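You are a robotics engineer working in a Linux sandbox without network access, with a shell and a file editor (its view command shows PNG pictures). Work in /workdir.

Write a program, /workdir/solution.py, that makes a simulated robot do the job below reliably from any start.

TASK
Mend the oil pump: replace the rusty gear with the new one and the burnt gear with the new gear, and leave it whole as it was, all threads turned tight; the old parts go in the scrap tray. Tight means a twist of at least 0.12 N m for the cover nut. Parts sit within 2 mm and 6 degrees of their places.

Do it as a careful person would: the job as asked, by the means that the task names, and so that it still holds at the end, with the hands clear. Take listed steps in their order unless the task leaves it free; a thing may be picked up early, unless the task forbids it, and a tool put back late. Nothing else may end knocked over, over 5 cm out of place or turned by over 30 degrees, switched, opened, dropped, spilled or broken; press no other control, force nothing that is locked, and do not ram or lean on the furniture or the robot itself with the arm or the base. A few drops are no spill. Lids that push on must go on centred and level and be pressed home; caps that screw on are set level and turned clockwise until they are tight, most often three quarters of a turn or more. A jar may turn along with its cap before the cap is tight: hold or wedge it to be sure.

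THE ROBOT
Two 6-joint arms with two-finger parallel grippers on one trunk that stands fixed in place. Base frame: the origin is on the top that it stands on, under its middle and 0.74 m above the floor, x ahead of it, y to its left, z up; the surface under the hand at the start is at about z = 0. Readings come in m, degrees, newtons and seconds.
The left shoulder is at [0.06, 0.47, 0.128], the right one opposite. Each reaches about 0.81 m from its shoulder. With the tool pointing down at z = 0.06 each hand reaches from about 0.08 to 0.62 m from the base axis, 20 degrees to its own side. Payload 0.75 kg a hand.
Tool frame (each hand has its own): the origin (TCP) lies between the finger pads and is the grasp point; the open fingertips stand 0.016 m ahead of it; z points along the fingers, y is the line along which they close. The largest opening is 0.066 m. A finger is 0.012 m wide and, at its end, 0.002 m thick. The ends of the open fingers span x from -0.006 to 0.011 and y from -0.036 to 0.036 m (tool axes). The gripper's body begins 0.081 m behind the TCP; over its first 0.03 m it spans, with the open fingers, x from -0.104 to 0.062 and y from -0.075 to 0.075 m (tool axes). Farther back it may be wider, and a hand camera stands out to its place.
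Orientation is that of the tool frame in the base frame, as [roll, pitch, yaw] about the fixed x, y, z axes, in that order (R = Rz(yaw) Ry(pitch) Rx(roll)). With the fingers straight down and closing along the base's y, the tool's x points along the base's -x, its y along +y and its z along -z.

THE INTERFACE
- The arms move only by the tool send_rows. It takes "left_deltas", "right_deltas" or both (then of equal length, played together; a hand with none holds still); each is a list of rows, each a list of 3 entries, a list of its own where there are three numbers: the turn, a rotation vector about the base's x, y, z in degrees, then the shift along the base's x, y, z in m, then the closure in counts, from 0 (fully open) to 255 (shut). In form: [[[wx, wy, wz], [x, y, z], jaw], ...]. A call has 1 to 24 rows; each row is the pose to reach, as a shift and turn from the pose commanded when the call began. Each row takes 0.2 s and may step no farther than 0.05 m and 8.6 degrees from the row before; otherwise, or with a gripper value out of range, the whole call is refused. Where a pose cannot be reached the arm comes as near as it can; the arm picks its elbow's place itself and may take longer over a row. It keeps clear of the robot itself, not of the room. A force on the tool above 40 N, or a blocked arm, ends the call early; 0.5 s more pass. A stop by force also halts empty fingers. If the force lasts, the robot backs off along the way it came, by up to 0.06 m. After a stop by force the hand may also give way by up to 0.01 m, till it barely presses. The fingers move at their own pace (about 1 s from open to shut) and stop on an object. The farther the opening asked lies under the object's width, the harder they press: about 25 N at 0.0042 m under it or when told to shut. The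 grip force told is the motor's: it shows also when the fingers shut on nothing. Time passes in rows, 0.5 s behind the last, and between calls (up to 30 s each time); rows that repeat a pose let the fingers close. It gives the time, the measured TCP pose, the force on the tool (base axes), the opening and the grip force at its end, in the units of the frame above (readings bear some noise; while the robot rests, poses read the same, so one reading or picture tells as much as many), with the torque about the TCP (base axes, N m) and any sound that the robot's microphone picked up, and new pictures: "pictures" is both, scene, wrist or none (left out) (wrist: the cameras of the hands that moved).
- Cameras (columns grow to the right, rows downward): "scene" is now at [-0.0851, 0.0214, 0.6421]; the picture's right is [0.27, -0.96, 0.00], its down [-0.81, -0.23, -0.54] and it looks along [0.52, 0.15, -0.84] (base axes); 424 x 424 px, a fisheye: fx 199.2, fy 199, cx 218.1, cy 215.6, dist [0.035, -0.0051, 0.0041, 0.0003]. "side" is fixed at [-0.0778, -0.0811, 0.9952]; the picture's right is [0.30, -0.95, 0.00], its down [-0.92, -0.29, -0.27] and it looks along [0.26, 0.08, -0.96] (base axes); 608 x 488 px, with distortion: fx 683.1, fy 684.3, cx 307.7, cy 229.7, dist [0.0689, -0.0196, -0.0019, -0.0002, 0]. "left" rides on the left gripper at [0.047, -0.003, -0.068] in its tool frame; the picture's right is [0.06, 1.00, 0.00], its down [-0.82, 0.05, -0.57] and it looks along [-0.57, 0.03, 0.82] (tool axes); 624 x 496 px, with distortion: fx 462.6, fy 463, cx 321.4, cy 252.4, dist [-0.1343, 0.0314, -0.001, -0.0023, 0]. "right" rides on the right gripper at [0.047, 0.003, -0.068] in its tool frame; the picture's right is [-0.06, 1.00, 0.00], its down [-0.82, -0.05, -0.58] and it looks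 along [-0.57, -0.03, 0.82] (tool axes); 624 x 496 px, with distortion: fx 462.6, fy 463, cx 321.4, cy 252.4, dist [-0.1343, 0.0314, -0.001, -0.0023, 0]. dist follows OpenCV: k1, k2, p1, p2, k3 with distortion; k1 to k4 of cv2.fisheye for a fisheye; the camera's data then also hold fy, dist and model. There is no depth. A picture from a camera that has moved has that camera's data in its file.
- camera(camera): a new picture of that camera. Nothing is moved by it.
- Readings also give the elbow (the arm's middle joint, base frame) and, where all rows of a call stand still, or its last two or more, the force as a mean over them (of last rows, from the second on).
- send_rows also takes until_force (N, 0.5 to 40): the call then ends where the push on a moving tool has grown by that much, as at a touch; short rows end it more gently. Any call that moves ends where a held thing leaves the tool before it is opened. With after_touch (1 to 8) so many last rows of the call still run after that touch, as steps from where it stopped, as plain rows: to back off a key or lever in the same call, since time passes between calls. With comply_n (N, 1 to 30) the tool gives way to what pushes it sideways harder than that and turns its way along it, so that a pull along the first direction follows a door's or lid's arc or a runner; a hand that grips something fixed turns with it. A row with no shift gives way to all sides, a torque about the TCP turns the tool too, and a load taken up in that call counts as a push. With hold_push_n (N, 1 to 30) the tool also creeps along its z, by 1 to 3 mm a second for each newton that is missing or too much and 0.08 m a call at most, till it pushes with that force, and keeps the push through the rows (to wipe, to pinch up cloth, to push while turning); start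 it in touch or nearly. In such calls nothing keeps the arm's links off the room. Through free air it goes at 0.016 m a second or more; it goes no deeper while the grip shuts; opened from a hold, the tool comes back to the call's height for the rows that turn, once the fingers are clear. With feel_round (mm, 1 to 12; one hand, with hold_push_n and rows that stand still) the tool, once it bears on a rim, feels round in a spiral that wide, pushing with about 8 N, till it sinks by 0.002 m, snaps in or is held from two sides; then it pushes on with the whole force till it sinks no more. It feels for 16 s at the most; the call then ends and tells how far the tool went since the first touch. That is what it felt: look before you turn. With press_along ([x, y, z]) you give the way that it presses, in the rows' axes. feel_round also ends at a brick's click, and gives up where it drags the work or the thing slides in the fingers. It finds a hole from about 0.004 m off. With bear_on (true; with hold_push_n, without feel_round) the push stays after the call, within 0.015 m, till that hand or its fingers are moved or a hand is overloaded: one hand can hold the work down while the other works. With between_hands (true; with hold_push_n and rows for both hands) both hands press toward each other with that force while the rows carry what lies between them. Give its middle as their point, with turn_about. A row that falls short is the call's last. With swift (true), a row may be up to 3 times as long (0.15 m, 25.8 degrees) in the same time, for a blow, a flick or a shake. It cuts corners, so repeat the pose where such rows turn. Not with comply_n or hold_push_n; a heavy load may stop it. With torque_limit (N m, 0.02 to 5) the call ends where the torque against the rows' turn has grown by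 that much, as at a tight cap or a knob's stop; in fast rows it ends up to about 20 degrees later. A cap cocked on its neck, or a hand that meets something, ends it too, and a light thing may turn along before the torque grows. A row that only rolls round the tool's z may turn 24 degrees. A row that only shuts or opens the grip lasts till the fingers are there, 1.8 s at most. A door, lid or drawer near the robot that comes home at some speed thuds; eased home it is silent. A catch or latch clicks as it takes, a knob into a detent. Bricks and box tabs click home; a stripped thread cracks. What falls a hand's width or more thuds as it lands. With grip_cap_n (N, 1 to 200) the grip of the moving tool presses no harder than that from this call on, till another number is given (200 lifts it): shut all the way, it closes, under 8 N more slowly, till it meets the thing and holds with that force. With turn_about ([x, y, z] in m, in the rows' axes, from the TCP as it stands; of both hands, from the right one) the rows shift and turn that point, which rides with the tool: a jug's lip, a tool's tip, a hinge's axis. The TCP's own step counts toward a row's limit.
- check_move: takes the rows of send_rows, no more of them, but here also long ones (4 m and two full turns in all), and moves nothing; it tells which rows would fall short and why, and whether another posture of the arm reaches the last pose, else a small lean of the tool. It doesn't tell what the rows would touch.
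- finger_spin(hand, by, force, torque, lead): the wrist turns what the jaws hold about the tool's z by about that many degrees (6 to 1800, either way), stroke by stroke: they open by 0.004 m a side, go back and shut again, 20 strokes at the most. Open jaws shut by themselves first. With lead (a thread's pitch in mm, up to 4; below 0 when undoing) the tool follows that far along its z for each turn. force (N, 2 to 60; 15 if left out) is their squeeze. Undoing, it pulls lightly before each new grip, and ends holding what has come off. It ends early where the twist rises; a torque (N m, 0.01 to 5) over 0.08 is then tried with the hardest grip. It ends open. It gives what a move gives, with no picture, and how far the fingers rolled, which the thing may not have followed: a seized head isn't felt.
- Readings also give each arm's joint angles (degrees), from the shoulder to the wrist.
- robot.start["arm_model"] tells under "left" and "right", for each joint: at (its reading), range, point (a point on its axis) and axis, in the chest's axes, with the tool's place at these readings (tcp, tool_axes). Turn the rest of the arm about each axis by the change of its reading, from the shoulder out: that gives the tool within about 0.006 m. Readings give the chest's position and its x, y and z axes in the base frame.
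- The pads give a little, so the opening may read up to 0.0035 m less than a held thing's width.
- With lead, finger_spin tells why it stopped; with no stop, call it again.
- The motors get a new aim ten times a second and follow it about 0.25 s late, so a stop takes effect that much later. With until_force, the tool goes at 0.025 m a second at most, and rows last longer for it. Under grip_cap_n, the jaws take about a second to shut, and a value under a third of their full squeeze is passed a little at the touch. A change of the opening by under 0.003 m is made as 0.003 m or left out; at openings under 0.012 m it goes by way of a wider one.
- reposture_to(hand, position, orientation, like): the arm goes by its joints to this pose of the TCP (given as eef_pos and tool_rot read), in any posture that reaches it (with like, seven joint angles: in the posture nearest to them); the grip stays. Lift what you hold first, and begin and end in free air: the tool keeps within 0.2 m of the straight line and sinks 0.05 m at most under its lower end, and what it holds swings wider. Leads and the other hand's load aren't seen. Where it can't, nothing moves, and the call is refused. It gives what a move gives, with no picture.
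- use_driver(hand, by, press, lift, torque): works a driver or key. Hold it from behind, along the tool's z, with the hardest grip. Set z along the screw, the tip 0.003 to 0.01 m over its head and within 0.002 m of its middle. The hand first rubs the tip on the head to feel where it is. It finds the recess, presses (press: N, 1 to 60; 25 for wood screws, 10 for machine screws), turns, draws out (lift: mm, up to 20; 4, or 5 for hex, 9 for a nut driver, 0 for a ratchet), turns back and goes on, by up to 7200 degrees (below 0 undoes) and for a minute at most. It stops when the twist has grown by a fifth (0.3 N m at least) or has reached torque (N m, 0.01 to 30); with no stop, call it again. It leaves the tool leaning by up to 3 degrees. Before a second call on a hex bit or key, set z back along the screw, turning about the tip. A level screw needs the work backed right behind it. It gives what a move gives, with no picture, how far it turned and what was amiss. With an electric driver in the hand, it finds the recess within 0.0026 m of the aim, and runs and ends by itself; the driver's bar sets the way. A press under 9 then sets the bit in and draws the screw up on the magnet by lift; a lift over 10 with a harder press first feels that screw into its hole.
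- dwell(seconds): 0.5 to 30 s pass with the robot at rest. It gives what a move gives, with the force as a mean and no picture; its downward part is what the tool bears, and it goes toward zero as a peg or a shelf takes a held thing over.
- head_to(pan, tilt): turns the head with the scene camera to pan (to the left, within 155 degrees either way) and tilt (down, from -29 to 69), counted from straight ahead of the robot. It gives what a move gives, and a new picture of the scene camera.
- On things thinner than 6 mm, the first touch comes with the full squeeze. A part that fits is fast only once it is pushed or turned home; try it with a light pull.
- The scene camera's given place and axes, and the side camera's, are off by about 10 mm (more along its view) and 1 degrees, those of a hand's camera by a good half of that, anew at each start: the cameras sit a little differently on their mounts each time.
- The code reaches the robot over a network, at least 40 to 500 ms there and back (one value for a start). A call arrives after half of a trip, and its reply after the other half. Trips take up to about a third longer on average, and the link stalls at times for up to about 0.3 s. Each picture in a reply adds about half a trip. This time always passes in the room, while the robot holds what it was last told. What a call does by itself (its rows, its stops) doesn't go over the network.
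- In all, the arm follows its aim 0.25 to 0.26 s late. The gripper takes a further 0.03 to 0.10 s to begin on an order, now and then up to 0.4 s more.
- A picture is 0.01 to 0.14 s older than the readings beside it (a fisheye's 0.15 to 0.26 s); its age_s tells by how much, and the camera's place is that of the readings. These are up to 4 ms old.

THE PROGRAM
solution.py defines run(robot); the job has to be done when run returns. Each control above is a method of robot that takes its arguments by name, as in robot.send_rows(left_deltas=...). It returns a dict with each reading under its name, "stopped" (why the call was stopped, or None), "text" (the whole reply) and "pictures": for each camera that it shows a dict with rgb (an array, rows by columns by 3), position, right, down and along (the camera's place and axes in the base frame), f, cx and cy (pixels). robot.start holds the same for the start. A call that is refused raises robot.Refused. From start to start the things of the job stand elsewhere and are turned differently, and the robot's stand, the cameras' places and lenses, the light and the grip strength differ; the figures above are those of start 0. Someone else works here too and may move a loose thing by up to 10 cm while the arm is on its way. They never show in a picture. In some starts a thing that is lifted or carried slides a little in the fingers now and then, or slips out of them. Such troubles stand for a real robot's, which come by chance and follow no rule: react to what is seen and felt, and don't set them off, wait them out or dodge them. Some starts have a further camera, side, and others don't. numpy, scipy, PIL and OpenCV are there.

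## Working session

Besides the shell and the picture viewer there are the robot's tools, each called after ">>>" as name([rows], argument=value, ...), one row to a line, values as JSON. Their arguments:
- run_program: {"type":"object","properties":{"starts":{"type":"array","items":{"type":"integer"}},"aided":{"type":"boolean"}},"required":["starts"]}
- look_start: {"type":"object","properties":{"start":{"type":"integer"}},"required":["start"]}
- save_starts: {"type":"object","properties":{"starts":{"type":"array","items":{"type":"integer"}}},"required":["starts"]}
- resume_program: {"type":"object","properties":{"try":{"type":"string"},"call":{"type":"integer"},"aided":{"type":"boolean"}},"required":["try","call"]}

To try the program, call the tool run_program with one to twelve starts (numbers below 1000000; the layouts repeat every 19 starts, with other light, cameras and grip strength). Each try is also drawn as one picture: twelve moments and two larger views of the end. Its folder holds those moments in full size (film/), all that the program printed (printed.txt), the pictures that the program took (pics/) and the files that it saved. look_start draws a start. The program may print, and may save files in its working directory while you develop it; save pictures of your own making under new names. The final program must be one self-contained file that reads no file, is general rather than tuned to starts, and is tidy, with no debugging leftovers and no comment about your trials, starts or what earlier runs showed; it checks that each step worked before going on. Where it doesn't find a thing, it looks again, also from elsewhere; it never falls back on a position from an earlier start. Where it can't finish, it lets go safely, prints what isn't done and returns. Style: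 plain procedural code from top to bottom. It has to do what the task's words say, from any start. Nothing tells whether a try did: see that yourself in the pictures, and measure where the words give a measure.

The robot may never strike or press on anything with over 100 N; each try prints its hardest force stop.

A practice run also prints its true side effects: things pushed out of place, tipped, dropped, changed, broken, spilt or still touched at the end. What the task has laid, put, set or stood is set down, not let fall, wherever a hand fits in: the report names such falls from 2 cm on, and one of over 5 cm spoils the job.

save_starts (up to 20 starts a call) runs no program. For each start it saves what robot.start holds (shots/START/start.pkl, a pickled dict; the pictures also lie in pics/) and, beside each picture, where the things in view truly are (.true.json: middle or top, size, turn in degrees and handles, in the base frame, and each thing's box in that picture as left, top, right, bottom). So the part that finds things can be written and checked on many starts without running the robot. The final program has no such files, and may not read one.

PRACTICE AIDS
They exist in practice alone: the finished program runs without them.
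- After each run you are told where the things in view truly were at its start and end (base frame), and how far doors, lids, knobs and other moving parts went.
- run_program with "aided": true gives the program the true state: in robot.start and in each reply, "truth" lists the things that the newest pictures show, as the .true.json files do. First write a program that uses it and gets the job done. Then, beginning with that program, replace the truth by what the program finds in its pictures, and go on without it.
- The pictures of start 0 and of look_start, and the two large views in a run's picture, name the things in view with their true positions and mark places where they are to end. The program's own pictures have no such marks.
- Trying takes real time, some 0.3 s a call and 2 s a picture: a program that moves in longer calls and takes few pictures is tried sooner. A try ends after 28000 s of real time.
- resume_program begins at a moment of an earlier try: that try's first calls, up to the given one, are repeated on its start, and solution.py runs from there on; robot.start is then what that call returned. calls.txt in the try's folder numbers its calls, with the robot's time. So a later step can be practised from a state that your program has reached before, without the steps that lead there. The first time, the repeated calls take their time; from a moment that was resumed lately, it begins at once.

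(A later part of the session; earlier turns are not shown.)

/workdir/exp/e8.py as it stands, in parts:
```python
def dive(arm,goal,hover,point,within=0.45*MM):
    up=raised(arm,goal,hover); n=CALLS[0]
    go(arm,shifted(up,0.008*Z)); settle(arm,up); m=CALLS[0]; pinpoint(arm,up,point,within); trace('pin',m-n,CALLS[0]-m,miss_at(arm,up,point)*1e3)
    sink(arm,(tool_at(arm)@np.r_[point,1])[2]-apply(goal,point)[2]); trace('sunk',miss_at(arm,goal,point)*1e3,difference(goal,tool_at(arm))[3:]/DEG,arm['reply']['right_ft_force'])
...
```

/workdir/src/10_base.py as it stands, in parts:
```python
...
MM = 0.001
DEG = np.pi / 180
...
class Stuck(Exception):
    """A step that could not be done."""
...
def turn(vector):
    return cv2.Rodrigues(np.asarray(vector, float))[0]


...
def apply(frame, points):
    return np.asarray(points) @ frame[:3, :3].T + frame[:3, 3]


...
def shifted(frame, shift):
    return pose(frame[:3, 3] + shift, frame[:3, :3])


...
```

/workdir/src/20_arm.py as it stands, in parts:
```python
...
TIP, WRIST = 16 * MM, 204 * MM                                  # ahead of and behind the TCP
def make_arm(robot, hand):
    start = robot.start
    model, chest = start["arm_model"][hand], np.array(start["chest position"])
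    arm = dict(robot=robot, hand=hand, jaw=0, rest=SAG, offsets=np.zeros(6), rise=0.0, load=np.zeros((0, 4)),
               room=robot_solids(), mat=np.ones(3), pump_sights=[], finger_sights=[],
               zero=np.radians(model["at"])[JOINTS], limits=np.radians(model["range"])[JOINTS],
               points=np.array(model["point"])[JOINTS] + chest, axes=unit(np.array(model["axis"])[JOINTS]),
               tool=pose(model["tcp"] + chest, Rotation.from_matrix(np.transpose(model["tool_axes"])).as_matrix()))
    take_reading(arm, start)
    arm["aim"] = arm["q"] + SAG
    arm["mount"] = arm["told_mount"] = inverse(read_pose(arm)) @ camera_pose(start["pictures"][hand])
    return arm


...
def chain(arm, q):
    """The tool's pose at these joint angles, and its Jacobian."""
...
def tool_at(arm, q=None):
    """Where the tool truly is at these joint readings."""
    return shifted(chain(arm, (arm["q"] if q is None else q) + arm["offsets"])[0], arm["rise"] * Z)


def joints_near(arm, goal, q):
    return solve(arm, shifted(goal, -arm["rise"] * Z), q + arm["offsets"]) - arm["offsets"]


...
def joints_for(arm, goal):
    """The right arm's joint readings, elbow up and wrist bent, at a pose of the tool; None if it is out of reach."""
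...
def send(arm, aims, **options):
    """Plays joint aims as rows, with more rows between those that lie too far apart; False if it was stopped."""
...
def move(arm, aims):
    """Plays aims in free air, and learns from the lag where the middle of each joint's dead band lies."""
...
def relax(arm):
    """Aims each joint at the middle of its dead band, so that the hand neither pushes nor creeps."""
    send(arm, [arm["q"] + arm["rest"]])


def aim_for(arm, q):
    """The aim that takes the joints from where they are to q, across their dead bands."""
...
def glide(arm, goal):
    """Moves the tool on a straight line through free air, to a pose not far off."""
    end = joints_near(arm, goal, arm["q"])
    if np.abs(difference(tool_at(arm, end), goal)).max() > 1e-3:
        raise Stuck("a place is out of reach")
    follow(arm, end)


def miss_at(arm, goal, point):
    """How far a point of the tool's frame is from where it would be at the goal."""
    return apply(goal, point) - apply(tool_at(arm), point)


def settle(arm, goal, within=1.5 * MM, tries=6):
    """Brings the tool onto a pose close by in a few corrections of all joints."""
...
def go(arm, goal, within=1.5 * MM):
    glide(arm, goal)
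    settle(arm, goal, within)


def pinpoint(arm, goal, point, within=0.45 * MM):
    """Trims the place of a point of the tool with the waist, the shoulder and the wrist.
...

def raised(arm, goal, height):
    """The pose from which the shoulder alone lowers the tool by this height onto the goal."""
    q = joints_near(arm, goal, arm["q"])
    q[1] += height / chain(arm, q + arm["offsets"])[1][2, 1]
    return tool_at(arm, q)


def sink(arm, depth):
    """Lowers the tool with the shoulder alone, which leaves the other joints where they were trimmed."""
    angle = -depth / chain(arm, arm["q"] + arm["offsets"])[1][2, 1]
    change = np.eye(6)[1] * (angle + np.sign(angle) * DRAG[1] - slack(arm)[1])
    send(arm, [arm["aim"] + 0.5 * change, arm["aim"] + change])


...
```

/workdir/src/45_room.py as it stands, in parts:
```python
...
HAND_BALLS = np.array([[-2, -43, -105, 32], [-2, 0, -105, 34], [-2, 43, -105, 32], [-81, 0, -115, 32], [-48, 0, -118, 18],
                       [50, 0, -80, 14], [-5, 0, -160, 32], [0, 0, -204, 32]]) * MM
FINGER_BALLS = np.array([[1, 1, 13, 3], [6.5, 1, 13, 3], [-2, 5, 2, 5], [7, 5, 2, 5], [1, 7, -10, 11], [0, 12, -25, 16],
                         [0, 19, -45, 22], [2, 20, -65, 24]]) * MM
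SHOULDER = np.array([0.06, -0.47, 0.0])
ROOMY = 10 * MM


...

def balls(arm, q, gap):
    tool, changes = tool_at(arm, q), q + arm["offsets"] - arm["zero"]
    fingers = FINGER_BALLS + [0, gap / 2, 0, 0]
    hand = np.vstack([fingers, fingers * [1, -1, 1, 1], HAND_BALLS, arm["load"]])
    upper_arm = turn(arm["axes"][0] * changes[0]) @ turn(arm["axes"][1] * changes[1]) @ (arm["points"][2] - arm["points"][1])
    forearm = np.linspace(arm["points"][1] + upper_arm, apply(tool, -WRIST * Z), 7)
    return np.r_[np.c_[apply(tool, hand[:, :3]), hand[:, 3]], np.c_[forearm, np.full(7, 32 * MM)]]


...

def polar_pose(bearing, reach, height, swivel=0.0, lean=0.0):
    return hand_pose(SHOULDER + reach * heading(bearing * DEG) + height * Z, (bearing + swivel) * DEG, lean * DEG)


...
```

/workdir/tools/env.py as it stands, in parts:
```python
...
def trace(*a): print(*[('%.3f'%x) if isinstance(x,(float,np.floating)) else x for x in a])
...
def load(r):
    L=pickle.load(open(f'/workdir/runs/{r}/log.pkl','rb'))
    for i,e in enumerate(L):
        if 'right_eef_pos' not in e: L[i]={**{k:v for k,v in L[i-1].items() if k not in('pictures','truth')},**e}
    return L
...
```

```bash
cd /workdir && cat exp/e3.py exp/e4.py exp/e6.py exp/e8.py exp/e9.py tmp/t12.py; cat tools/lm.py tools/table.py
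```

```text
def roll(arm, angle, **options):
    count = int(abs(angle) / (22 * DEG)) + 1
    return send(arm, [arm["aim"] - np.r_[np.zeros(5), angle * (k + 1) / count] for k in range(count)], **options)
def tr(arm,name):
    return [(t['centre'],t['yaw'],t['tilt']) for t in arm['reply'].get('truth',[]) if t['name']==name]
def tip_pose(p,z,yaw=0): return hand_pose((p[0],p[1],z+TIP),yaw)
def put(arm,p,z):
    glide(arm,tip_pose(p,0.11)); go(arm,tip_pose(p,z+0.01)); settle(arm,tip_pose(p,z-0.001),1*MM,tries=4); state(arm,'put')
    set_gap(arm,arm['gap']+12*MM); look(arm); glide(arm,tip_pose(p,0.11))
def main(robot):
    job=restore(robot); arm=job['arm']; pump=job['pump']
    spots=[(0.20,-0.14),(0.16,-0.14),(0.12,-0.14)]
    put(arm,spots[2],0.003)
    for k in (0,1):
        s=apply(pump,np.r_[STUDS[k],0]); z=0.0605
        set_gap(arm,24*MM)
        glide(arm,tip_pose(s,0.11)); go(arm,tip_pose(s,0.078),0.8*MM)
        settle(arm,tip_pose(s,0.069),0.8*MM,tries=4); settle(arm,tip_pose(s,z),0.8*MM,tries=6)
        for i in range(26):
            set_gap(arm,0)
            roll(arm,120*DEG)
            if i>15:
                z0=tool_at(arm)[2,3]; base=arm['aim']
                up=joints_near(arm,shifted(tool_at(arm),5*MM*Z),arm['q'])
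                send(arm,[aim_for(arm,up)]*2); state(arm,'pull %d'%i)
                if tool_at(arm)[2,3]-z0>2.5*MM: break
                send(arm,[base])
            set_gap(arm,24*MM)
            roll(arm,-120*DEG)
            z+=0.417*MM
            settle(arm,tip_pose(s,z),1*MM,tries=4)
        glide(arm,shifted(tool_at(arm),0.04*Z)); look(arm); trace(tr(arm,'cover nut'))
        put(arm,spots[k],0.004)
    checkpoint('nutsoff',job)
    c=pump[:3,3]
    set_gap(arm,FULL_GAP)
    for yaw, back, height, lean in ((0, 40, 150, 0),(0,10,110,0),(90,10,120,0),(-60,20,120,0)):
        glide(arm,hand_pose(c - back * MM * heading(yaw * DEG) + height * MM * Z, yaw * DEG, lean * DEG)); look(arm)
    set_gap(arm,40*MM)
    glide(arm,tip_pose(c,0.09,90*DEG)); go(arm,tip_pose(c,0.075,90*DEG),0.8*MM);go(arm,tip_pose(c,0.059,90*DEG),0.8*MM); look(arm)
    set_gap(arm,0); state(arm,'cover gripped'); look(arm)
    checkpoint('covergrip',job)
    for z in (0.062,0.065,0.068,0.072,0.076,0.08,0.09,0.11):
        settle(arm,tip_pose(c,z,90*DEG),0.8*MM,tries=3); state(arm,'lift'); look(arm); trace(tr(arm,'pump cover'))
    p=(0.14,-0.26)
    glide(arm,tip_pose(p,0.11,90*DEG)); look(arm); glide(arm,tip_pose(p,0.03,90*DEG))
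    for z in np.arange(0.024,0.007,-0.003):
        settle(arm,tip_pose(p,z,90*DEG),1*MM,tries=2); state(arm,'lower')
    set_gap(arm,40*MM); look(arm); trace(tr(arm,'pump cover')); glide(arm,tip_pose(p,0.12,90*DEG)); set_gap(arm,FULL_GAP)
    checkpoint('open',job)
    for yaw, back, height, lean in ((0, 40, 150, 0),(0,10,110,0),(0,0,90,0),(45,10,110,0),(90,10,110,0),(135,10,110,0),(180,10,110,0),(90,0,100,25),(-60,20,110,0),(-90,0,100,0),(0,0,100,-20)):
        g=hand_pose(c - back * MM * heading(yaw * DEG) + height * MM * Z, yaw * DEG, lean * DEG)
        if joints_for(arm,g) is None: continue
        glide(arm,g); look(arm)
    trace(arm['reply']['truth'])
def tr(arm,name):
    return [(t['centre'],t['yaw'],t['tilt']) for t in arm['reply'].get('truth',[]) if name in t['name'] and 'centre' in t]
def tip_pose(p,z,yaw=0,dx=0): return hand_pose(np.array((p[0],p[1],z+TIP))+dx*heading(yaw),yaw)
def main(robot):
    job=restore(robot); arm=job['arm']; pump=job['pump']; c=pump[:3,3]
    for k,(y,p) in enumerate(((0.0182,(0.17,0.21)),(-0.0182,(0.19,0.16)))):
        s=apply(pump,[0,y,0]); Y9=90*DEG
        set_gap(arm,26*MM)
        glide(arm,tip_pose(s,0.11,Y9,0.0025)); go(arm,tip_pose(s,0.074,Y9,0.0025),0.8*MM); go(arm,tip_pose(s,0.052,Y9,0.0025),0.8*MM); look(arm)
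        set_gap(arm,0); state(arm,'grip'); look(arm)
        for z in (0.058,0.066,0.074,0.082,0.09):
            glide(arm,tip_pose(s,z,Y9,0.0025)); state(arm,'lift')
        glide(arm,tip_pose(s,0.125,Y9,0.0025)); look(arm); trace(tr(arm,'t gear'),tr(arm,'y gear'))
        yaw=np.arctan2(p[1]+0.47,p[0]-0.06)
        glide(arm,hand_pose((p[0],p[1],0.13),yaw,39*DEG)); look(arm); trace(tr(arm,'t gear'),tr(arm,'y gear'))
        for z in (0.07,0.055,0.05,0.047,0.044,0.041):
            glide(arm,hand_pose((p[0],p[1],z),yaw,39*DEG)); look(arm); state(arm,'lower %.3f'%z); trace(tr(arm,'t gear'),tr(arm,'y gear'))
        set_gap(arm,30*MM); look(arm); trace(tr(arm,'t gear'),tr(arm,'y gear'))
        glide(arm,shifted(tool_at(arm),-0.03*tool_at(arm)[:3,2]+0.02*Z)); glide(arm,hand_pose((p[0],p[1],0.13),yaw,39*DEG)); look(arm); trace(tr(arm,'t gear'),tr(arm,'y gear'))
    set_gap(arm,FULL_GAP)
    for yaw, back, height, lean in ((0,10,110,0),(0,0,90,0),(90,10,110,0),(0,0,100,-25),(90,-10,100,-25),(-60,20,110,0)):
        g=hand_pose(c - back * MM * heading(yaw * DEG) + height * MM * Z, yaw * DEG, lean * DEG)
        if joints_for(arm,g) is None: continue
        glide(arm,g); look(arm)
    for c in (np.array((0.374,-0.214,0)),np.array((0.14,-0.26,0)),np.array((0.16,-0.14,0))):
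      for yaw, back, height, lean in ((0,20,150,0),(0,0,85,0),(60,0,85,0),(120,0,85,0),(60,0,85,25),(0,0,85,-25)):
        g=hand_pose(c - back * MM * heading(yaw * DEG) + height * MM * Z, yaw * DEG, lean * DEG)
        if joints_for(arm,g) is None: continue
        glide(arm,g); look(arm)
    checkpoint('empty',job)
def dive(arm,goal,hover,point,within=0.45*MM):
    up=raised(arm,goal,hover); n=CALLS[0]
    go(arm,shifted(up,0.008*Z)); settle(arm,up); m=CALLS[0]; pinpoint(arm,up,point,within); trace('pin',m-n,CALLS[0]-m,miss_at(arm,up,point)*1e3)
    sink(arm,(tool_at(arm)@np.r_[point,1])[2]-apply(goal,point)[2]); trace('sunk',miss_at(arm,goal,point)*1e3,difference(goal,tool_at(arm))[3:]/DEG,arm['reply']['right_ft_force'])
def main(robot):
    job=restore(robot); arm=job['arm']; pump=job['pump']
    for g,place in ((flat_pose(0.3745,-0.2073,0,-9*DEG),flat_pose(0,0.0182,0.016,18*DEG)),(flat_pose(0.266,-0.363,0,9*DEG),flat_pose(0,-0.0182,0.016,0))):
        set_gap(arm,FULL_GAP)
        glide(arm,tip_pose(tool_at(arm)[:3,3],0.10,0));glide(arm,tip_pose(g[:3,3],0.10,0)); go(arm,tip_pose(g[:3,3],0.075,0)); v=look(arm)
        g=shifted(g,slide(v,gear_shape,g,40)); g[2,3]=0
        f=fit([v],gear_shape,g,[.003,.003,.0002,.002,.002,.2]); g=f['pose']; trace('gear',g[:3,3]*1e3,yaw_of(g)/DEG,f['share'],tr(arm,'new'))
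        set_gap(arm,30*MM)
        dive(arm,tip_pose(g[:3,3],0.037,0,0.0025),0.018,TIP*Z,0.7*MM)
        set_gap(arm,0); state(arm,'grip'); held=inverse(tool_at(arm))@g
        glide(arm,shifted(tool_at(arm),0.08*Z))
        for k in range(2):
            v=look(arm); f=fit([v],gear_shape,v['tool']@held,[.002]*3+[.05]*3); trace('held',difference(f['pose'],v['tool']@held)*S6,f['share'],f['count'],tr(arm,'new'))
            goal=min(((pump@place@flat_pose(0,0,0,k*TOOTH))@inverse(held) for k in range(10)),key=lambda t:abs(hand_yaw(t)-0))
            glide(arm,shifted(goal,0.06*Z))
        dive(arm,shifted(goal,0.016*Z),0.007,apply(held,0.012*Z)); look(arm)
        for z in (0.012,0.008,0.004,0.0,-0.002):
            t=shifted(goal,z*Z); send(arm,[aim_for(arm,joints_near(arm,t,arm['q']))]); trace(z,miss_at(arm,t,held[:3,3])*1e3,arm['reply']['right_ft_force'])
        look(arm); trace(tr(arm,'new'))
        set_gap(arm,24*MM); glide(arm,shifted(tool_at(arm),0.04*Z)); look(arm); trace(tr(arm,'new'))
    checkpoint('gearsin',job)
    g=flat_pose(0.14,-0.26,0,0)
    set_gap(arm,FULL_GAP); glide(arm,tip_pose(g[:3,3],0.10,0)); v=look(arm)
    f=fit([v],cover_shape,g,[.003,.003,.0002,.002,.002,.2]); g=f['pose']; trace('cover',g[:3,3]*1e3,yaw_of(g)/DEG,f['share'])
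    set_gap(arm,40*MM)
    dive(arm,tip_pose(g[:3,3],0.011,yaw_of(g)+90*DEG,0.0),0.018,TIP*Z,0.7*MM)
    set_gap(arm,0); state(arm,'grip'); held=inverse(tool_at(arm))@g
    glide(arm,shifted(tool_at(arm),0.10*Z))
    for k in range(2):
        v=look(arm); f=fit([v],cover_shape,v['tool']@held,[.002]*3+[.05]*3); trace('held',difference(f['pose'],v['tool']@held)*S6,f['share'],f['count'],tr(arm,'pump'))
        held=inverse(v['tool'])@f['pose']
        goal=pump@flat_pose(0,0,COVER_FOOT)@inverse(held)
        glide(arm,shifted(goal,0.05*Z))
    checkpoint('coverheld',dict(job,held=held))
    dive(arm,shifted(goal,0.014*Z),0.009,held[:3,3]); look(arm)
    for z in (0.010,0.006,0.003,0.0,-0.002):
        t=shifted(goal,z*Z); send(arm,[aim_for(arm,joints_near(arm,t,arm['q']))]); trace(z,miss_at(arm,t,held[:3,3])*1e3,arm['reply']['right_ft_force'])
    look(arm); trace(tr(arm,'pump'))
    set_gap(arm,36*MM); glide(arm,shifted(tool_at(arm),0.04*Z)); look(arm); trace(tr(arm,'pump'))
    checkpoint('coveron',job)
def dive(arm,goal,hover,point,within=0.45*MM):
    up=raised(arm,goal,hover); n=CALLS[0]
    go(arm,shifted(up,0.008*Z)); settle(arm,up); m=CALLS[0]; pinpoint(arm,up,point,within); trace('pin',m-n,CALLS[0]-m,miss_at(arm,up,point)*1e3)
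    sink(arm,(tool_at(arm)@np.r_[point,1])[2]-apply(goal,point)[2]); trace('sunk',miss_at(arm,goal,point)*1e3,difference(goal,tool_at(arm))[3:]/DEG,arm['reply']['right_ft_force'])
def main(robot):
    job=restore(robot); arm=job['arm']; pump=job['pump']; held=job['held']
    goal=pump@flat_pose(*STUDS[2],0.0637,60*DEG)@inverse(held); s=apply(pump,np.r_[STUDS[2],0])
    dive(arm,goal,0.005,held[:3,3]); look(arm); trace(tr(arm,'nut'))
    sink(arm,0.004);look(arm); trace('push',miss_at(arm,goal,held[:3,3])*1e3,arm['reply']['right_ft_force'],tr(arm,'nut'))
    roll(arm,-120*DEG); state(arm,'first')
    for i in range(1,25):
        relax(arm); set_gap(arm,24*MM); roll(arm,120*DEG); n=CALLS[0]
        settle(arm,tip_pose(s,0.0637+0.005-i*0.417*MM,60*DEG),1.5*MM); state(arm,'open %d %d'%(i,CALLS[0]-n)); relax(arm)
        set_gap(arm,0)
        if i<17: roll(arm,-120*DEG); state(arm,'rolled'); continue
        if i==17: checkpoint('near',job)
        for k in range(24):
            roll(arm,-5*DEG); r=arm['reply']
            if k%6==5 or r['right_moment'][2]>0.09: trace(i,k,'yaw',hand_yaw(tool_at(arm))/DEG,'lag',slack(arm)[5]/DEG,'Mz',r['right_moment'][2],'gap',arm['gap']*1e3,r['right_grip_force'])
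            if r['right_moment'][2]>0.4 or arm['gap']>0.0148: break
        else: continue
        look(arm); trace(tr(arm,'nut')); extra(arm)
        break
    relax(arm); set_gap(arm,24*MM); look(arm); trace(tr(arm,'nut')); glide(arm,shifted(tool_at(arm),0.05*Z))
def polar(angle,r,z,lean):
    return hand_pose(np.array([0.06,-0.47,z])+r*heading(angle*DEG),angle*DEG,lean*DEG)
def main(robot):
    arm=make_arm(robot,'right'); left=make_arm(robot,'left')
    T=robot.start['truth']
    c=[t for t in T if t['name']=='pump cover'][0]['centre']
    p=tool_at(left)[:3,3]; glide(left,hand_pose((p[0],max(p[1],0.1),0.31),0)); glide(left,hand_pose((0.25,0.45,0.31),0)); take_reading(arm,left['reply'])
    p=tool_at(arm)[:3,3]; glide(arm,hand_pose((p[0]-0.03,p[1]-0.04,0.31),0))
    for a,r,l in ((75,0.41,5),(72,0.36,-20),(50,0.40,-5),(25,0.40,-10),(0,0.36,-15),(0,0.2,-25),(35,0.2,-25),(65,0.2,-25),(95,0.2,-25)):
        g=polar(a,r,0.31,l)
        if joints_for(arm,g) is None: trace('unreach',a,r,l); continue
        glide(arm,g); look(arm); trace('survey',a,r,l)
    glide(arm,hand_pose((max(c[0]-0.05,0.12),-0.15,0.3),0))
    c=(max(c[0],0.2),c[1]) 
    arm["pump_sights"], arm["finger_sights"] = [], []
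    go(arm, hand_pose((max(c[0] - 0.09,0.12), c[1]-0.02, 0.21), 0, -15*DEG), 5 * MM)
    for gap in (40 * MM, FULL_GAP):
        set_gap(arm, gap); view = look(arm); measure_fingers(arm, view)
    arm["mount"] = inverse(arm["finger_sights"][-1]["pose"])
    found = spot_pump(place_view(arm, view)); note_pump(arm, view, found)
    pump = calibrate(arm, found["pose"])
    for yaw, back, height, lean in ((0, 10, 150, 0), (30, 10, 160, 0), (70, 30, 150, 0), (90, 10, 140, 12),(55, 0, 140, 15), (0, 0, 140, -12), (-35, 0, 150, 0), (-55, 0, 160, 0)):
        goal = hand_pose(pump[:3, 3] - back * MM * heading(yaw * DEG) + height * MM * Z, yaw * DEG, lean * DEG)
        if joints_for(arm, goal) is None: continue
        glide(arm, goal); view = look(arm)
        start = shifted(pump, slide(view, closed_pump_shape, pump, 20))
        found = fit([view], closed_pump_shape, pump, [0.01] * 3 + [0.05] * 3, (10, 6, 4, 3), start)
        trace("calib", yaw, difference(found["pose"], pump) * S6, found["share"], found["count"])
        if found["share"] > 0.65 and found["count"] > 70:
            note_pump(arm, view, found); pump = calibrate(arm, pump)
    trace("calibrated", np.degrees(arm["offsets"]), arm["rise"], arm["mount"][:3, 3] * 1e3, pump[:2, 3], yaw_of(pump) / DEG, arm["misfit"])
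    job=dict(arm=arm,pump=pump,truth=T); checkpoint('cal',job)
    sh=np.array([0.06,-0.47,0]); c=np.array([t for t in T if t['name']=='pump cover'][0]['centre'])-[0.006,0,0]
    fix=pump@inverse(flat_pose(c[0],c[1]))
    glide(arm,hand_pose((0.18,-0.22,0.2),45*DEG))
    for t in T:
        if t['name']!='new gear': continue
        g=apply(fix,t['centre']); g[2]=0; a0=np.arctan2(*(g-sh)[1::-1])
        if g[0]<0.12: a0=10*DEG if g[1]>-0.25 else a0
        for dy,back,h,lean in ((0,40,170,0),(0,10,100,0),(0,0,110,-25))+(((-50,10,110,0),(-100,10,110,0),(110,10,110,0),(170,10,110,0),(-50,10,110,20)) if t['tilt']>5 else ()):
            y=a0+dy*DEG; goal=hand_pose(g-back*MM*heading(y)+h*MM*Z,y,lean*DEG)
            if joints_for(arm,goal) is None or (g[0]>0.36 and g[1]>-0.26 and dy>100): continue
            glide(arm,goal); look(arm); trace('gear',g,t['tilt'],t['yaw'])
        glide(arm,hand_pose((0.2,-0.27,0.2),45*DEG))
    if c[0]>0.25:
        for pos,y,l in (((0.2,-0.25,0.15),128,35),((0.2,-0.25,0.3),128,60),((0.3,0,0.2),180,30),((0.15,-0.05,0.25),0,30),((0.15,-0.05,0.25),30,40),((0.25,0.1,0.25),90,60)):
            goal=hand_pose(pos,y*DEG,l*DEG)
            if joints_for(arm,goal) is None: continue
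            glide(arm,goal); look(arm); trace('misc',pos)
exec(open('/workdir/tools/env.py').read())
import time
T=[]
for r in sys.argv[1:]:
    L=load(r); job=check(r,'cal'); arm=job['arm']; pump=job['pump']
    V=views_of(arm,L,6,46); arm['mat']=mat_colour(V[:10]); V=views_of(arm,L,6,46)
    c=np.array([t for t in job['truth'] if t['name']=='pump cover'][0]['centre'])-[0.006,0,0]; fix=pump@inverse(flat_pose(c[0],c[1]))
    tt={}
    for t in job['truth']+L[0]['truth']:
        if 'centre' in t: tt.setdefault(t['name'],[]).append(fix@flat_pose(*t['centre'][:2],0,t['yaw']*DEG))
    lf=tt['leaflet'][0]@flat_pose(0,0,0,90*DEG)@flat_pose(-0.0965,0)
    W=[dict(v,hidden=screen(arm,v,['pump','pole'])) for v in V]
    g=job['leaflet']
    f=fit(W,leaflet_shape,g,[.02,.02,1e-4,1e-4,1e-4,.05],(60,40,25,15,8,5,3)); print(r,'leaf',f['share'],f['count'],difference(f['pose'],lf)[[0,1,5]]*[1e3,1e3,57],difference(g,lf)[[0,1,5]]*[1e3,1e3,57])
    arm['room']['leaflet']=solid(apply(f['pose'],LEAFLET),0.012)
    t0=time.time(); m=bench_map(arm,V,0.022); t1=time.time()-t0
    tray,h=largest_patch(m['red']); d=difference(tray,tt['scrap tray'][0]); print('  tray',d[:2]*1e3,wrap(yaw_of(tray)-yaw_of(tt['scrap tray'][0]),np.pi)/DEG,h*1e3,'t %.2f'%t1)
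    arm['room']['tray']=solid(block(tray,TRAY_HALVES,TRAY_RIM),0.003)
    rack,h=largest_patch(m['yellow']&(CELLS[...,1]>-0.56)); print('  rack',difference(rack,tt['gear rack'][0])[:2]*1e3,h*1e3)
    print('  lumps',[(min(np.linalg.norm(p-g[:3,3]) for g in tt['new gear'])*1e3).round() for p in steel_lumps(arm,m)])
    im=np.zeros(CELLS.shape,np.uint8)
    for k,c in (('mat',(0,90,90)),('red',(255,0,0)),('steel',(220,220,220)),('yellow',(255,200,0))): im[m[k]]=c
    T.append(im[::-1,::-1])
montage(T,3,sc=1.4)
import sys; sys.path.insert(0,'/workdir/tools')
from an import *
# lm.py run cols scale idx|tag ...
r,cols,sc=sys.argv[1],int(sys.argv[2]),float(sys.argv[3])
L=load(r); sel=[]
for a in sys.argv[4:]:
    if a.isdigit(): sel.append(int(a))
    elif ':' in a: sel+=[i for i in range(*map(int,a.split(':'))) if i<len(L) and L[i]['pictures']]
    else: sel+=[i for i,e in enumerate(L) if e['tag']==a and e['pictures']]
T=[]
for i in sel:
    for c in L[i]['pictures']:
        im=cv2.resize(img(L[i],c)['rgb'],None,fx=sc,fy=sc,interpolation=cv2.INTER_AREA if sc<1 else cv2.INTER_CUBIC)
        cv2.putText(im,f"{i} {L[i]['tag']}",(3,im.shape[0]-5),0,0.45,(255,255,0),1); T.append(im)
h=max(t.shape[0] for t in T);w=max(t.shape[1] for t in T)
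W=np.zeros((h*((len(T)+cols-1)//cols),w*cols,3),np.uint8)
for k,t in enumerate(T): W[h*(k//cols):h*(k//cols)+t.shape[0],w*(k%cols):w*(k%cols)+t.shape[1]]=t
save('/workdir/tmp/a.png',W)
import json,glob,sys,pickle
for s in map(int,sys.argv[1:]):
    seen={}
    for f in sorted(glob.glob(f'shots/{s}/pics/*.true.json')):
        for t in json.load(open(f))['things']:
            if 'centre' in t: seen[(t['name'],tuple(t['centre']))]=t
    d=pickle.load(open(f'shots/{s}/start.pkl','rb'))
    o=[]
    for (n,c),t in sorted(seen.items()):
        if n=='cover nut': continue
        o.append(f"{n.replace('pump ','').replace('scrap ','').replace('gear rack','rack')}({c[0]:.3f},{c[1]:.3f},y{t['yaw']:.0f}"+(f",T{t['tilt']}" if t['tilt']>2 else '')+")")
    print(s,' '.join(o), 'side' in d['pictures'], d['head pan, tilt'], d['left_eef_pos'], d['right_eef_pos'])
```

View /workdir/start0/pics/000_side.png

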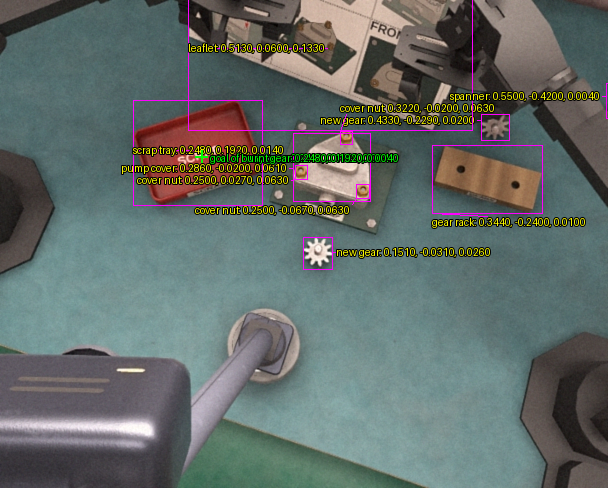

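View /workdir/start0/pics/000_scene.png

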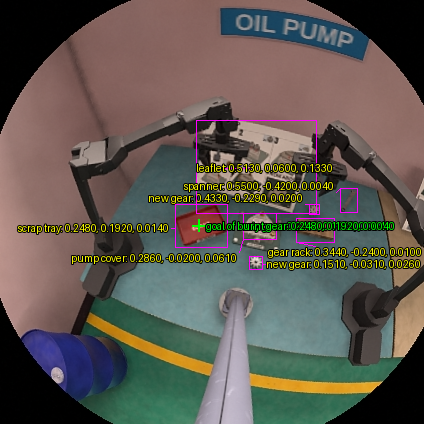

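```bash
cd /workdir && python3 tools/table.py $(seq 0 18) | sed 's/leaflet/lf/; s/new gear/g/g' | cut -c1-230; python3 - <<'E'
import json
d=json.load(open('/workdir/shots/0/pics/000_side.true.json'))
for t in d['things']: print({k:v for k,v in t.items() if k!='box'})
E
```

```text
0 rack(0.344,-0.240,y-90) lf(0.513,0.060,y-95) g(0.151,-0.031,y170) g(0.433,-0.229,y92,T128) cover(0.286,-0.020,y-90) tray(0.248,0.192,y-53) spanner(0.550,-0.420,y-30) True [15.9, 57.3] [0.3268, 0.1309, 0.2363] [0.3256, -0.1351, 0
1 rack(0.295,-0.190,y-90) lf(0.495,-0.024,y-88) g(0.148,-0.071,y-86) g(0.155,-0.152,y172) cover(0.236,0.030,y-90) tray(0.157,0.250,y-117) spanner(0.500,-0.370,y-30) True [25.3, 44.5] [0.3056, 0.1772, 0.2367] [0.3471, -0.0651, 0.23
2 rack(0.295,-0.240,y-90) lf(0.483,0.081,y-91) g(0.267,-0.372,y-173) g(0.379,-0.220,y-47) cover(0.236,-0.020,y-90) tray(0.193,0.185,y-69) spanner(0.500,-0.420,y-30) True [-7.5, 51.3] [0.3507, 0.0419, 0.2354] [0.2777, -0.2194, 0.32
3 rack(0.245,-0.290,y-90) lf(0.447,0.055,y-97) g(0.177,-0.242,y-94) g(0.212,-0.419,y168) cover(0.186,-0.070,y-90) tray(0.213,0.152,y-84) spanner(0.450,-0.470,y-30) True [-21.4, 68.8] [0.3502, 0.0436, 0.2349] [0.3032, -0.2883, 0.32
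4 rack(0.295,-0.290,y-90) lf(0.483,-0.029,y-96) g(0.102,-0.188,y59) g(0.206,-0.408,y-166) cover(0.236,-0.070,y-90) tray(0.276,0.170,y-80) spanner(0.500,-0.470,y-30) True [-20.7, 52.1] [0.2871, 0.0259, 0.2356] [0.3013, -0.2907, 0.3
5 rack(0.295,-0.290,y-90) lf(0.472,-0.001,y-84) g(0.149,-0.127,y156) g(0.472,-0.271,y108) cover(0.236,-0.070,y-90) tray(0.176,0.165,y-115) spanner(0.500,-0.470,y-30) True [21.5, 46.2] [0.3436, 0.079, 0.2352] [0.3214, -0.2675, 0.30
6 rack(0.195,-0.290,y-90) lf(0.366,-0.044,y-88) g(0.079,-0.203,y-137) g(0.267,-0.335,y-165) cover(0.136,-0.070,y-90) tray(0.106,0.203,y-100) spanner(0.400,-0.470,y-30) True [-16.1, 68.8] [0.3004, 0.4697, 0.3121] [0.3588, -0.3797, 
7 rack(0.345,-0.240,y-90) lf(0.538,0.065,y-79) g(0.169,-0.224,y-173) g(0.529,-0.205,y162) cover(0.286,-0.020,y-90) tray(0.259,0.198,y-55) True [28.2, 68.8] [0.3392, 0.0972, 0.2359] [0.299, -0.1884, 0.2841]
8 rack(0.245,-0.290,y-90) lf(0.431,-0.170,y-97) g(0.078,-0.342,y-149) g(0.160,-0.298,y150) cover(0.186,-0.070,y-90) tray(0.198,0.153,y-104) spanner(0.450,-0.470,y-30) True [-18.0, 68.8] [0.3957, 0.4696, 0.2034] [0.3954, -0.4709, 0
9 rack(0.395,-0.290,y-90) lf(0.619,-0.042,y-89) g(0.121,-0.111,y-49) g(0.296,-0.277,y179) cover(0.336,-0.070,y-90) tray(0.320,0.170,y-54) True [-11.9, 58.6] [0.344, 0.0771, 0.2355] [0.3049, -0.1776, 0.2372]
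10 rack(0.295,-0.290,y-90) lf(0.508,-0.017,y-94) g(0.063,-0.120,y162) g(0.467,-0.298,y169) cover(0.236,-0.070,y-90) tray(0.278,0.182,y-104) spanner(0.500,-0.470,y-30) True [-14.5, 58.6] [0.3469, 0.0613, 0.2355] [0.2924, -0.1981, 0
11 rack(0.245,-0.240,y-90) lf(0.383,0.070,y-84) g(0.171,-0.221,y122) g(0.362,-0.227,y-136) cover(0.186,-0.020,y-90) tray(0.093,0.220,y-68) spanner(0.450,-0.420,y-30) True [-14.8, 61.3] [0.3461, 0.0681, 0.235] [0.3065, -0.1749, 0.2
12 rack(0.295,-0.262,y-106) lf(0.472,0.101,y-82) g(0.104,-0.035,y-123) g(0.226,-0.318,y83,T39) cover(0.236,-0.020,y-90) tray(0.142,0.170,y-73) spanner(0.500,-0.420,y-30) True [-22.7, 58.8] [0.2775, 0.0787, 0.2805] [0.3514, -0.2247
13 rack(0.245,-0.290,y-90) lf(0.448,-0.141,y-98) g(0.110,-0.321,y19) g(0.162,-0.172,y-114) cover(0.186,-0.070,y-90) tray(0.060,0.172,y-69) spanner(0.450,-0.470,y-30) True [-14.7, 59.2] [0.3505, 0.0422, 0.2354] [0.282, -0.3096, 0.3
14 rack(0.168,-0.282,y-99) lf(0.500,-0.056,y-92) g(0.108,-0.198,y-103,T90) g(0.338,-0.268,y-116) cover(0.236,-0.070,y-90) tray(0.275,0.179,y-63) spanner(0.500,-0.470,y-30) True [-3.3, 68.8] [0.3434, 0.0779, 0.2356] [0.3402, -0.241
15 rack(0.195,-0.290,y-90) lf(0.401,-0.030,y-94) g(0.084,-0.224,y117) g(0.231,-0.153,y126) cover(0.136,-0.070,y-90) spanner(0.400,-0.470,y-30) True [3.2, 68.8] [0.3954, 0.4698, 0.2036] [0.301, -0.3484, 0.3507]
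16 rack(0.245,-0.290,y-90) lf(0.449,-0.060,y-96) g(0.098,-0.092,y-19) g(0.148,-0.243,y-134) cover(0.186,-0.070,y-90) tray(0.202,0.145,y-120) spanner(0.450,-0.470,y-30) True [-5.1, 61.1] [0.2888, 0.0044, 0.2377] [0.3395, -0.2431, 0
17 rack(0.245,-0.290,y-90) lf(0.440,-0.066,y-95) g(0.062,-0.271,y-154) g(0.273,-0.177,y63) cover(0.186,-0.070,y-90) tray(0.214,0.208,y-119) spanner(0.450,-0.470,y-30) True [-13.9, 63.2] [0.3965, 0.4699, 0.2825] [0.3135, -0.3347, 0
18 rack(0.345,-0.240,y-90) lf(0.523,-0.061,y-100) g(0.244,-0.268,y-101) g(0.406,-0.335,y-35) cover(0.286,-0.020,y-90) tray(0.237,0.205,y-69) spanner(0.550,-0.420,y-30) True [-3.6, 68.8] [0.3395, 0.0951, 0.2359] [0.2949, -0.1936, 0
{'name': 'new gear', 'centre': [0.151, -0.031, 0.026], 'size': [0.042, 0.041, 0.052], 'yaw': 170.0, 'tilt': 0, 'foot_top_z': [0.0, 0.052]}
{'name': 'new gear', 'centre': [0.433, -0.229, 0.02], 'size': [0.042, 0.041, 0.052], 'yaw': 92.0, 'tilt': 128, 'foot_top_z': [-0.012, 0.052]}
{'name': 'pump cover', 'centre': [0.286, -0.02, 0.061], 'size': [0.116, 0.094, 0.025], 'yaw': -90.0, 'tilt': 0, 'foot_top_z': [0.048, 0.073]}
{'name': 'cover nut', 'centre': [0.25, 0.027, 0.063], 'size': [0.018, 0.018, 0.013], 'yaw': -90.0, 'tilt': 0, 'foot_top_z': [0.056, 0.069]}
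{'name': 'cover nut', 'centre': [0.25, -0.067, 0.063], 'size': [0.018, 0.018, 0.013], 'yaw': -90.0, 'tilt': 0, 'foot_top_z': [0.056, 0.069]}
{'name': 'cover nut', 'centre': [0.322, -0.02, 0.063], 'size': [0.018, 0.018, 0.013], 'yaw': -90.0, 'tilt': 0, 'foot_top_z': [0.056, 0.069]}
{'name': 'scrap tray', 'top': [0.248, 0.192, 0.004], 'size': [0.156, 0.106], 'yaw': -53.0}
{'name': 'leaflet', 'centre': [0.513, 0.06, 0.133], 'size': [0.42, 0.193, 0.265], 'yaw': -95.0, 'tilt': 0, 'foot_top_z': [0.0, 0.265]}
{'name': 'gear rack', 'centre': [0.344, -0.24, 0.01], 'size': [0.15, 0.06, 0.02], 'yaw': -90.0, 'tilt': 0, 'foot_top_z': [0.0, 0.02]}
{'name': 'scrap tray', 'centre': [0.248, 0.192, 0.014], 'size': [0.17, 0.12, 0.028], 'yaw': -53.0, 'tilt': 0, 'foot_top_z': [0.0, 0.028]}
{'name': 'spanner', 'centre': [0.55, -0.42, 0.004], 'size': [0.184, 0.032, 0.01], 'yaw': -30.0, 'tilt': 1, 'foot_top_z': [-0.002, 0.01], 'handles': [[0.55, -0.421, 0.004]]}
```

```bash
cd /workdir && cp -r src tmp/src_bak1 && python3 - <<'E'
import re
def sub(f,a,b):
    s=open(f).read(); assert s.count(a)==1,(f,a,s.count(a)); open(f,'w').write(s.replace(a,b))
# ---- room
s=open('src/45_room.py').read()
a=s.index('def balls('); b=s.index('def polar_pose')
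s=s[:a]+'''def clearances(arm, q, gap, load, ignore=()):
    """How much room the arm and a load have at these joint readings: above the bench and beyond each solid's margin."""
    tool, changes = tool_at(arm, q), q + arm["offsets"] - arm["zero"]
    fingers = FINGER_BALLS + [0, gap / 2, 0, 0]
    hand = np.vstack([fingers, fingers * [1, -1, 1, 1], HAND_BALLS, load])
    upper_arm = turn(arm["axes"][0] * changes[0]) @ turn(arm["axes"][1] * changes[1]) @ (arm["points"][2] - arm["points"][1])
    forearm = np.linspace(arm["points"][1] + upper_arm, apply(tool, -WRIST * Z), 7)
    centres, radii = np.r_[apply(tool, hand[:, :3]), forearm], np.r_[hand[:, 3], np.full(7, 32 * MM)]
    found = [(centres[:, 2] - radii).min()]
    for name, thing in arm["room"].items():
        if name not in ignore:
            apart = (centres @ thing["planes"][:, :3].T + thing["planes"][:, 3]).max(1)
            found.append((apart - radii).min() - thing["margin"])
    return np.array(found)


def clearance(arm, q):
    return clearances(arm, q, arm["gap"], arm["load"]).min()


def room_at(arm, goal):
    """The clearance at a pose of the tool; far below zero where that is out of reach."""
    q = joints_for(arm, goal)
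    return -1.0 if q is None else clearance(arm, q)


def crowding(arm, goal, gap, ignore):
    """A cost of a pose and of the way down to it, which grows with near things and with an awkward wrist."""
    cost = 0.0
    for height in (0, HOVER / 2, HOVER):
        q = joints_for(arm, shifted(goal, height * Z))
        room = -np.ones(1) if q is None else clearances(arm, q, gap, NO_LOAD, ignore)
        if room.min() < 0:
            return np.inf
        cost += np.square(np.maximum(1 - room / (25 * MM), 0)).sum()
        cost += 0.1 * q[3] ** 2 + 0.02 * q[5] ** 2 + max(40 * DEG - q[4], 0)
    return cost


def best_pose(arm, options, gap, ignore=()):
    """Of pairs of a pose and its cost, the pose that is cheapest when its crowding is added; None if none has room."""
    best, least = None, np.inf
    for goal, cost in sorted(options, key=lambda option: option[1]):
        if cost < least:
            cost += crowding(arm, goal, gap, ignore)
        if cost < least:
            best, least = goal, cost
    return best


'''+s[b:]
s=s.replace('ROOMY = 10 * MM\n','NO_LOAD = np.zeros((0, 4))\nROOMY, HOVER = 10 * MM, 40 * MM\n')
open('src/45_room.py','w').write(s)
sub('src/20_arm.py','load=np.zeros((0, 4)),','load=NO_LOAD,')
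sub('src/20_arm.py','''def raised(arm, goal, height):
    """The pose from which the shoulder alone lowers the tool by this height onto the goal."""
    q = joints_near(arm, goal, arm["q"])
    q[1] += height / chain(arm, q + arm["offsets"])[1][2, 1]
    return tool_at(arm, q)


''','')
sub('src/20_arm.py','''def roll(arm''','''def dive(arm, goal, height, point):
    """Brings a point of the tool exactly onto its place at the goal: trimmed at this height, then lowered."""
    q = joints_near(arm, goal, arm["q"])
    q[1] += height / chain(arm, q + arm["offsets"])[1][2, 1]
    above = tool_at(arm, q)
    go(arm, shifted(above, 8 * MM * Z))
    settle(arm, above)
    pinpoint(arm, above, point)
    sink(arm, -miss_at(arm, goal, point)[2])


def lower(arm, goal, beyond=9 * MM):
    """Lowers the tool onto a pose in short steps until it bears on something; gives how far above the pose that was."""
    for height in np.arange(-miss_at(arm, goal, np.zeros(3))[2] - 3 * MM, -beyond, -3 * MM):
        free = send(arm, [aim_for(arm, joints_near(arm, shifted(goal, height * Z), arm["q"]))])
        trace("   lower", height * 1e3, miss_at(arm, goal, TIP * Z) * 1e3, arm["reply"]["right_ft_force"])
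        if not free or -miss_at(arm, goal, np.zeros(3))[2] > height + 4.5 * MM:
            break
    relax(arm)
    return -miss_at(arm, goal, np.zeros(3))[2]


def lift(arm, guided, height):
    """Raises the tool straight up by a height, the guided part of it in short steps."""
    start = tool_at(arm)
    for rise in np.arange(4 * MM, guided, 4 * MM):
        move(arm, [aim_for(arm, joints_near(arm, shifted(start, rise * Z), arm["q"]))])
        if rise - (tool_at(arm)[2, 3] - start[2, 3]) > 14 * MM:
            relax(arm)
            raise Stuck("something holds the part down")
    glide(arm, shifted(start, height * Z))


def roll(arm''')
E
python3 - <<'E'
exec(open('/workdir/tools/env.py').read())
L=load('013_start2')
print([ (i,e['tag']) for i,e in enumerate(L) if e['pictures']][:40])
L=load('015_start2'); print(L[-1]['text']); 
E
ls runs/015_start2; cat runs/015_start2/printed.txt | tail -12
```

```text
[(0, 'start'), (9, 'send_rows'), (20, 'send_rows'), (22, 'send_rows'), (35, 'send_rows'), (41, 'send_rows'), (44, 'send_rows'), (50, 'send_rows'), (66, 'send_rows'), (68, 'send_rows'), (87, 'send_rows'), (93, 'send_rows'), (96, 'send_rows'), (99, 'send_rows'), (112, 'send_rows'), (114, 'send_rows'), (130, 'send_rows'), (136, 'send_rows'), (139, 'send_rows')]
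t: 1268.9
left_eef_pos: [0.2964, 0.4206, 0.3037]
left_tool_rot: [-179.8, 1.1, 179.9]
left_ft_force: [-0.8, 0.1, 0.3]
left_moment: [-0.02, 0.02, -0.02]
left_finger_gap: 0.066
left_grip_force: 0.0
left_joint angles: [11.8, -21.2, 0.0, 96.9, 0.0, 103.2, 11.7]
left_elbow: [0.0079, 0.4808, 0.4289]
right_eef_pos: [0.2693, -0.0203, 0.1255]
right_tool_rot: [-175.8, 3.9, 173.4]
right_ft_force: [-0.2, 1.1, -3.0]
right_moment: [0.14, -0.13, 0.0]
right_finger_gap: 0.0244
right_grip_force: 0.0
right_joint angles: [67.0, 31.4, 0.0, 64.2, -4.9, 87.4, 74.1]
right_elbow: [0.141, -0.2791, 0.3532]
right joints allow a turn about the tool's z of: [100.0, -250.0]
chest position: [0.0001, 0.0, 0.1281]
chest axes: [[1.0, 0.0, 0.0], [0.0, 1.0, 0.0], [0.0, 0.0, 1.0]]
head pan, tilt: [-7.5, 51.3]
calls.txt
check.pkl
film
film.png
log.pkl
pics
printed.txt
solution.py
[1108|165] 18 2 yaw 47.635 lag 2.304 Mz 0.310 gap 13.900 29.200
[1109|166] 18 3 yaw 42.226 lag 1.889 Mz 0.280 gap 14.200 29.400
[1110|167] 18 4 yaw 36.809 lag 1.267 Mz 0.180 gap 14.500 28.800
[1111|168] 18 5 yaw 30.807 lag 0.294 Mz 0.030 gap 14.200 28.900
[1112|169] 18 6 yaw 26.592 lag 0.964 Mz 0.150 gap 14.200 29.600
[1116|173] 18 10 yaw 7.054 lag 1.229 Mz 0.100 gap 12.500 29.100
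[1117|174] 18 11 yaw 1.747 lag 0.827 Mz 0.150 gap 12.200 29.600
[1118|175] 18 12 yaw -1.154 lag 2.895 Mz 0.390 gap 12.500 29.200
[1119|176] 18 13 yaw -6.154 lag 2.847 Mz 0.420 gap 12.500 28.700
[1120|177] [([0.205, -0.149, 0.007], 148.0, 0), ([0.272, -0.02, 0.063], -37.0, 0), ([0.125, -0.148, 0.007], 28.0, 0)]
[1120|177] TEXT 
[1123|180] [([0.205, -0.149, 0.007], 148.0, 0), ([0.272, -0.02, 0.063], -37.0, 0), ([0.125, -0.148, 0.007], 28.0, 0)]
```

```bash
cd /workdir && python3 tools/lm.py 010_start2 3 0.8 364:385 >/dev/null; python3 - <<'E'
import cv2
im=cv2.imread('/workdir/tmp/a.png'); print(im.shape); cv2.imwrite('/workdir/tmp/a.png',im[:800])
E
```

```text
(1588, 1497, 3)
```

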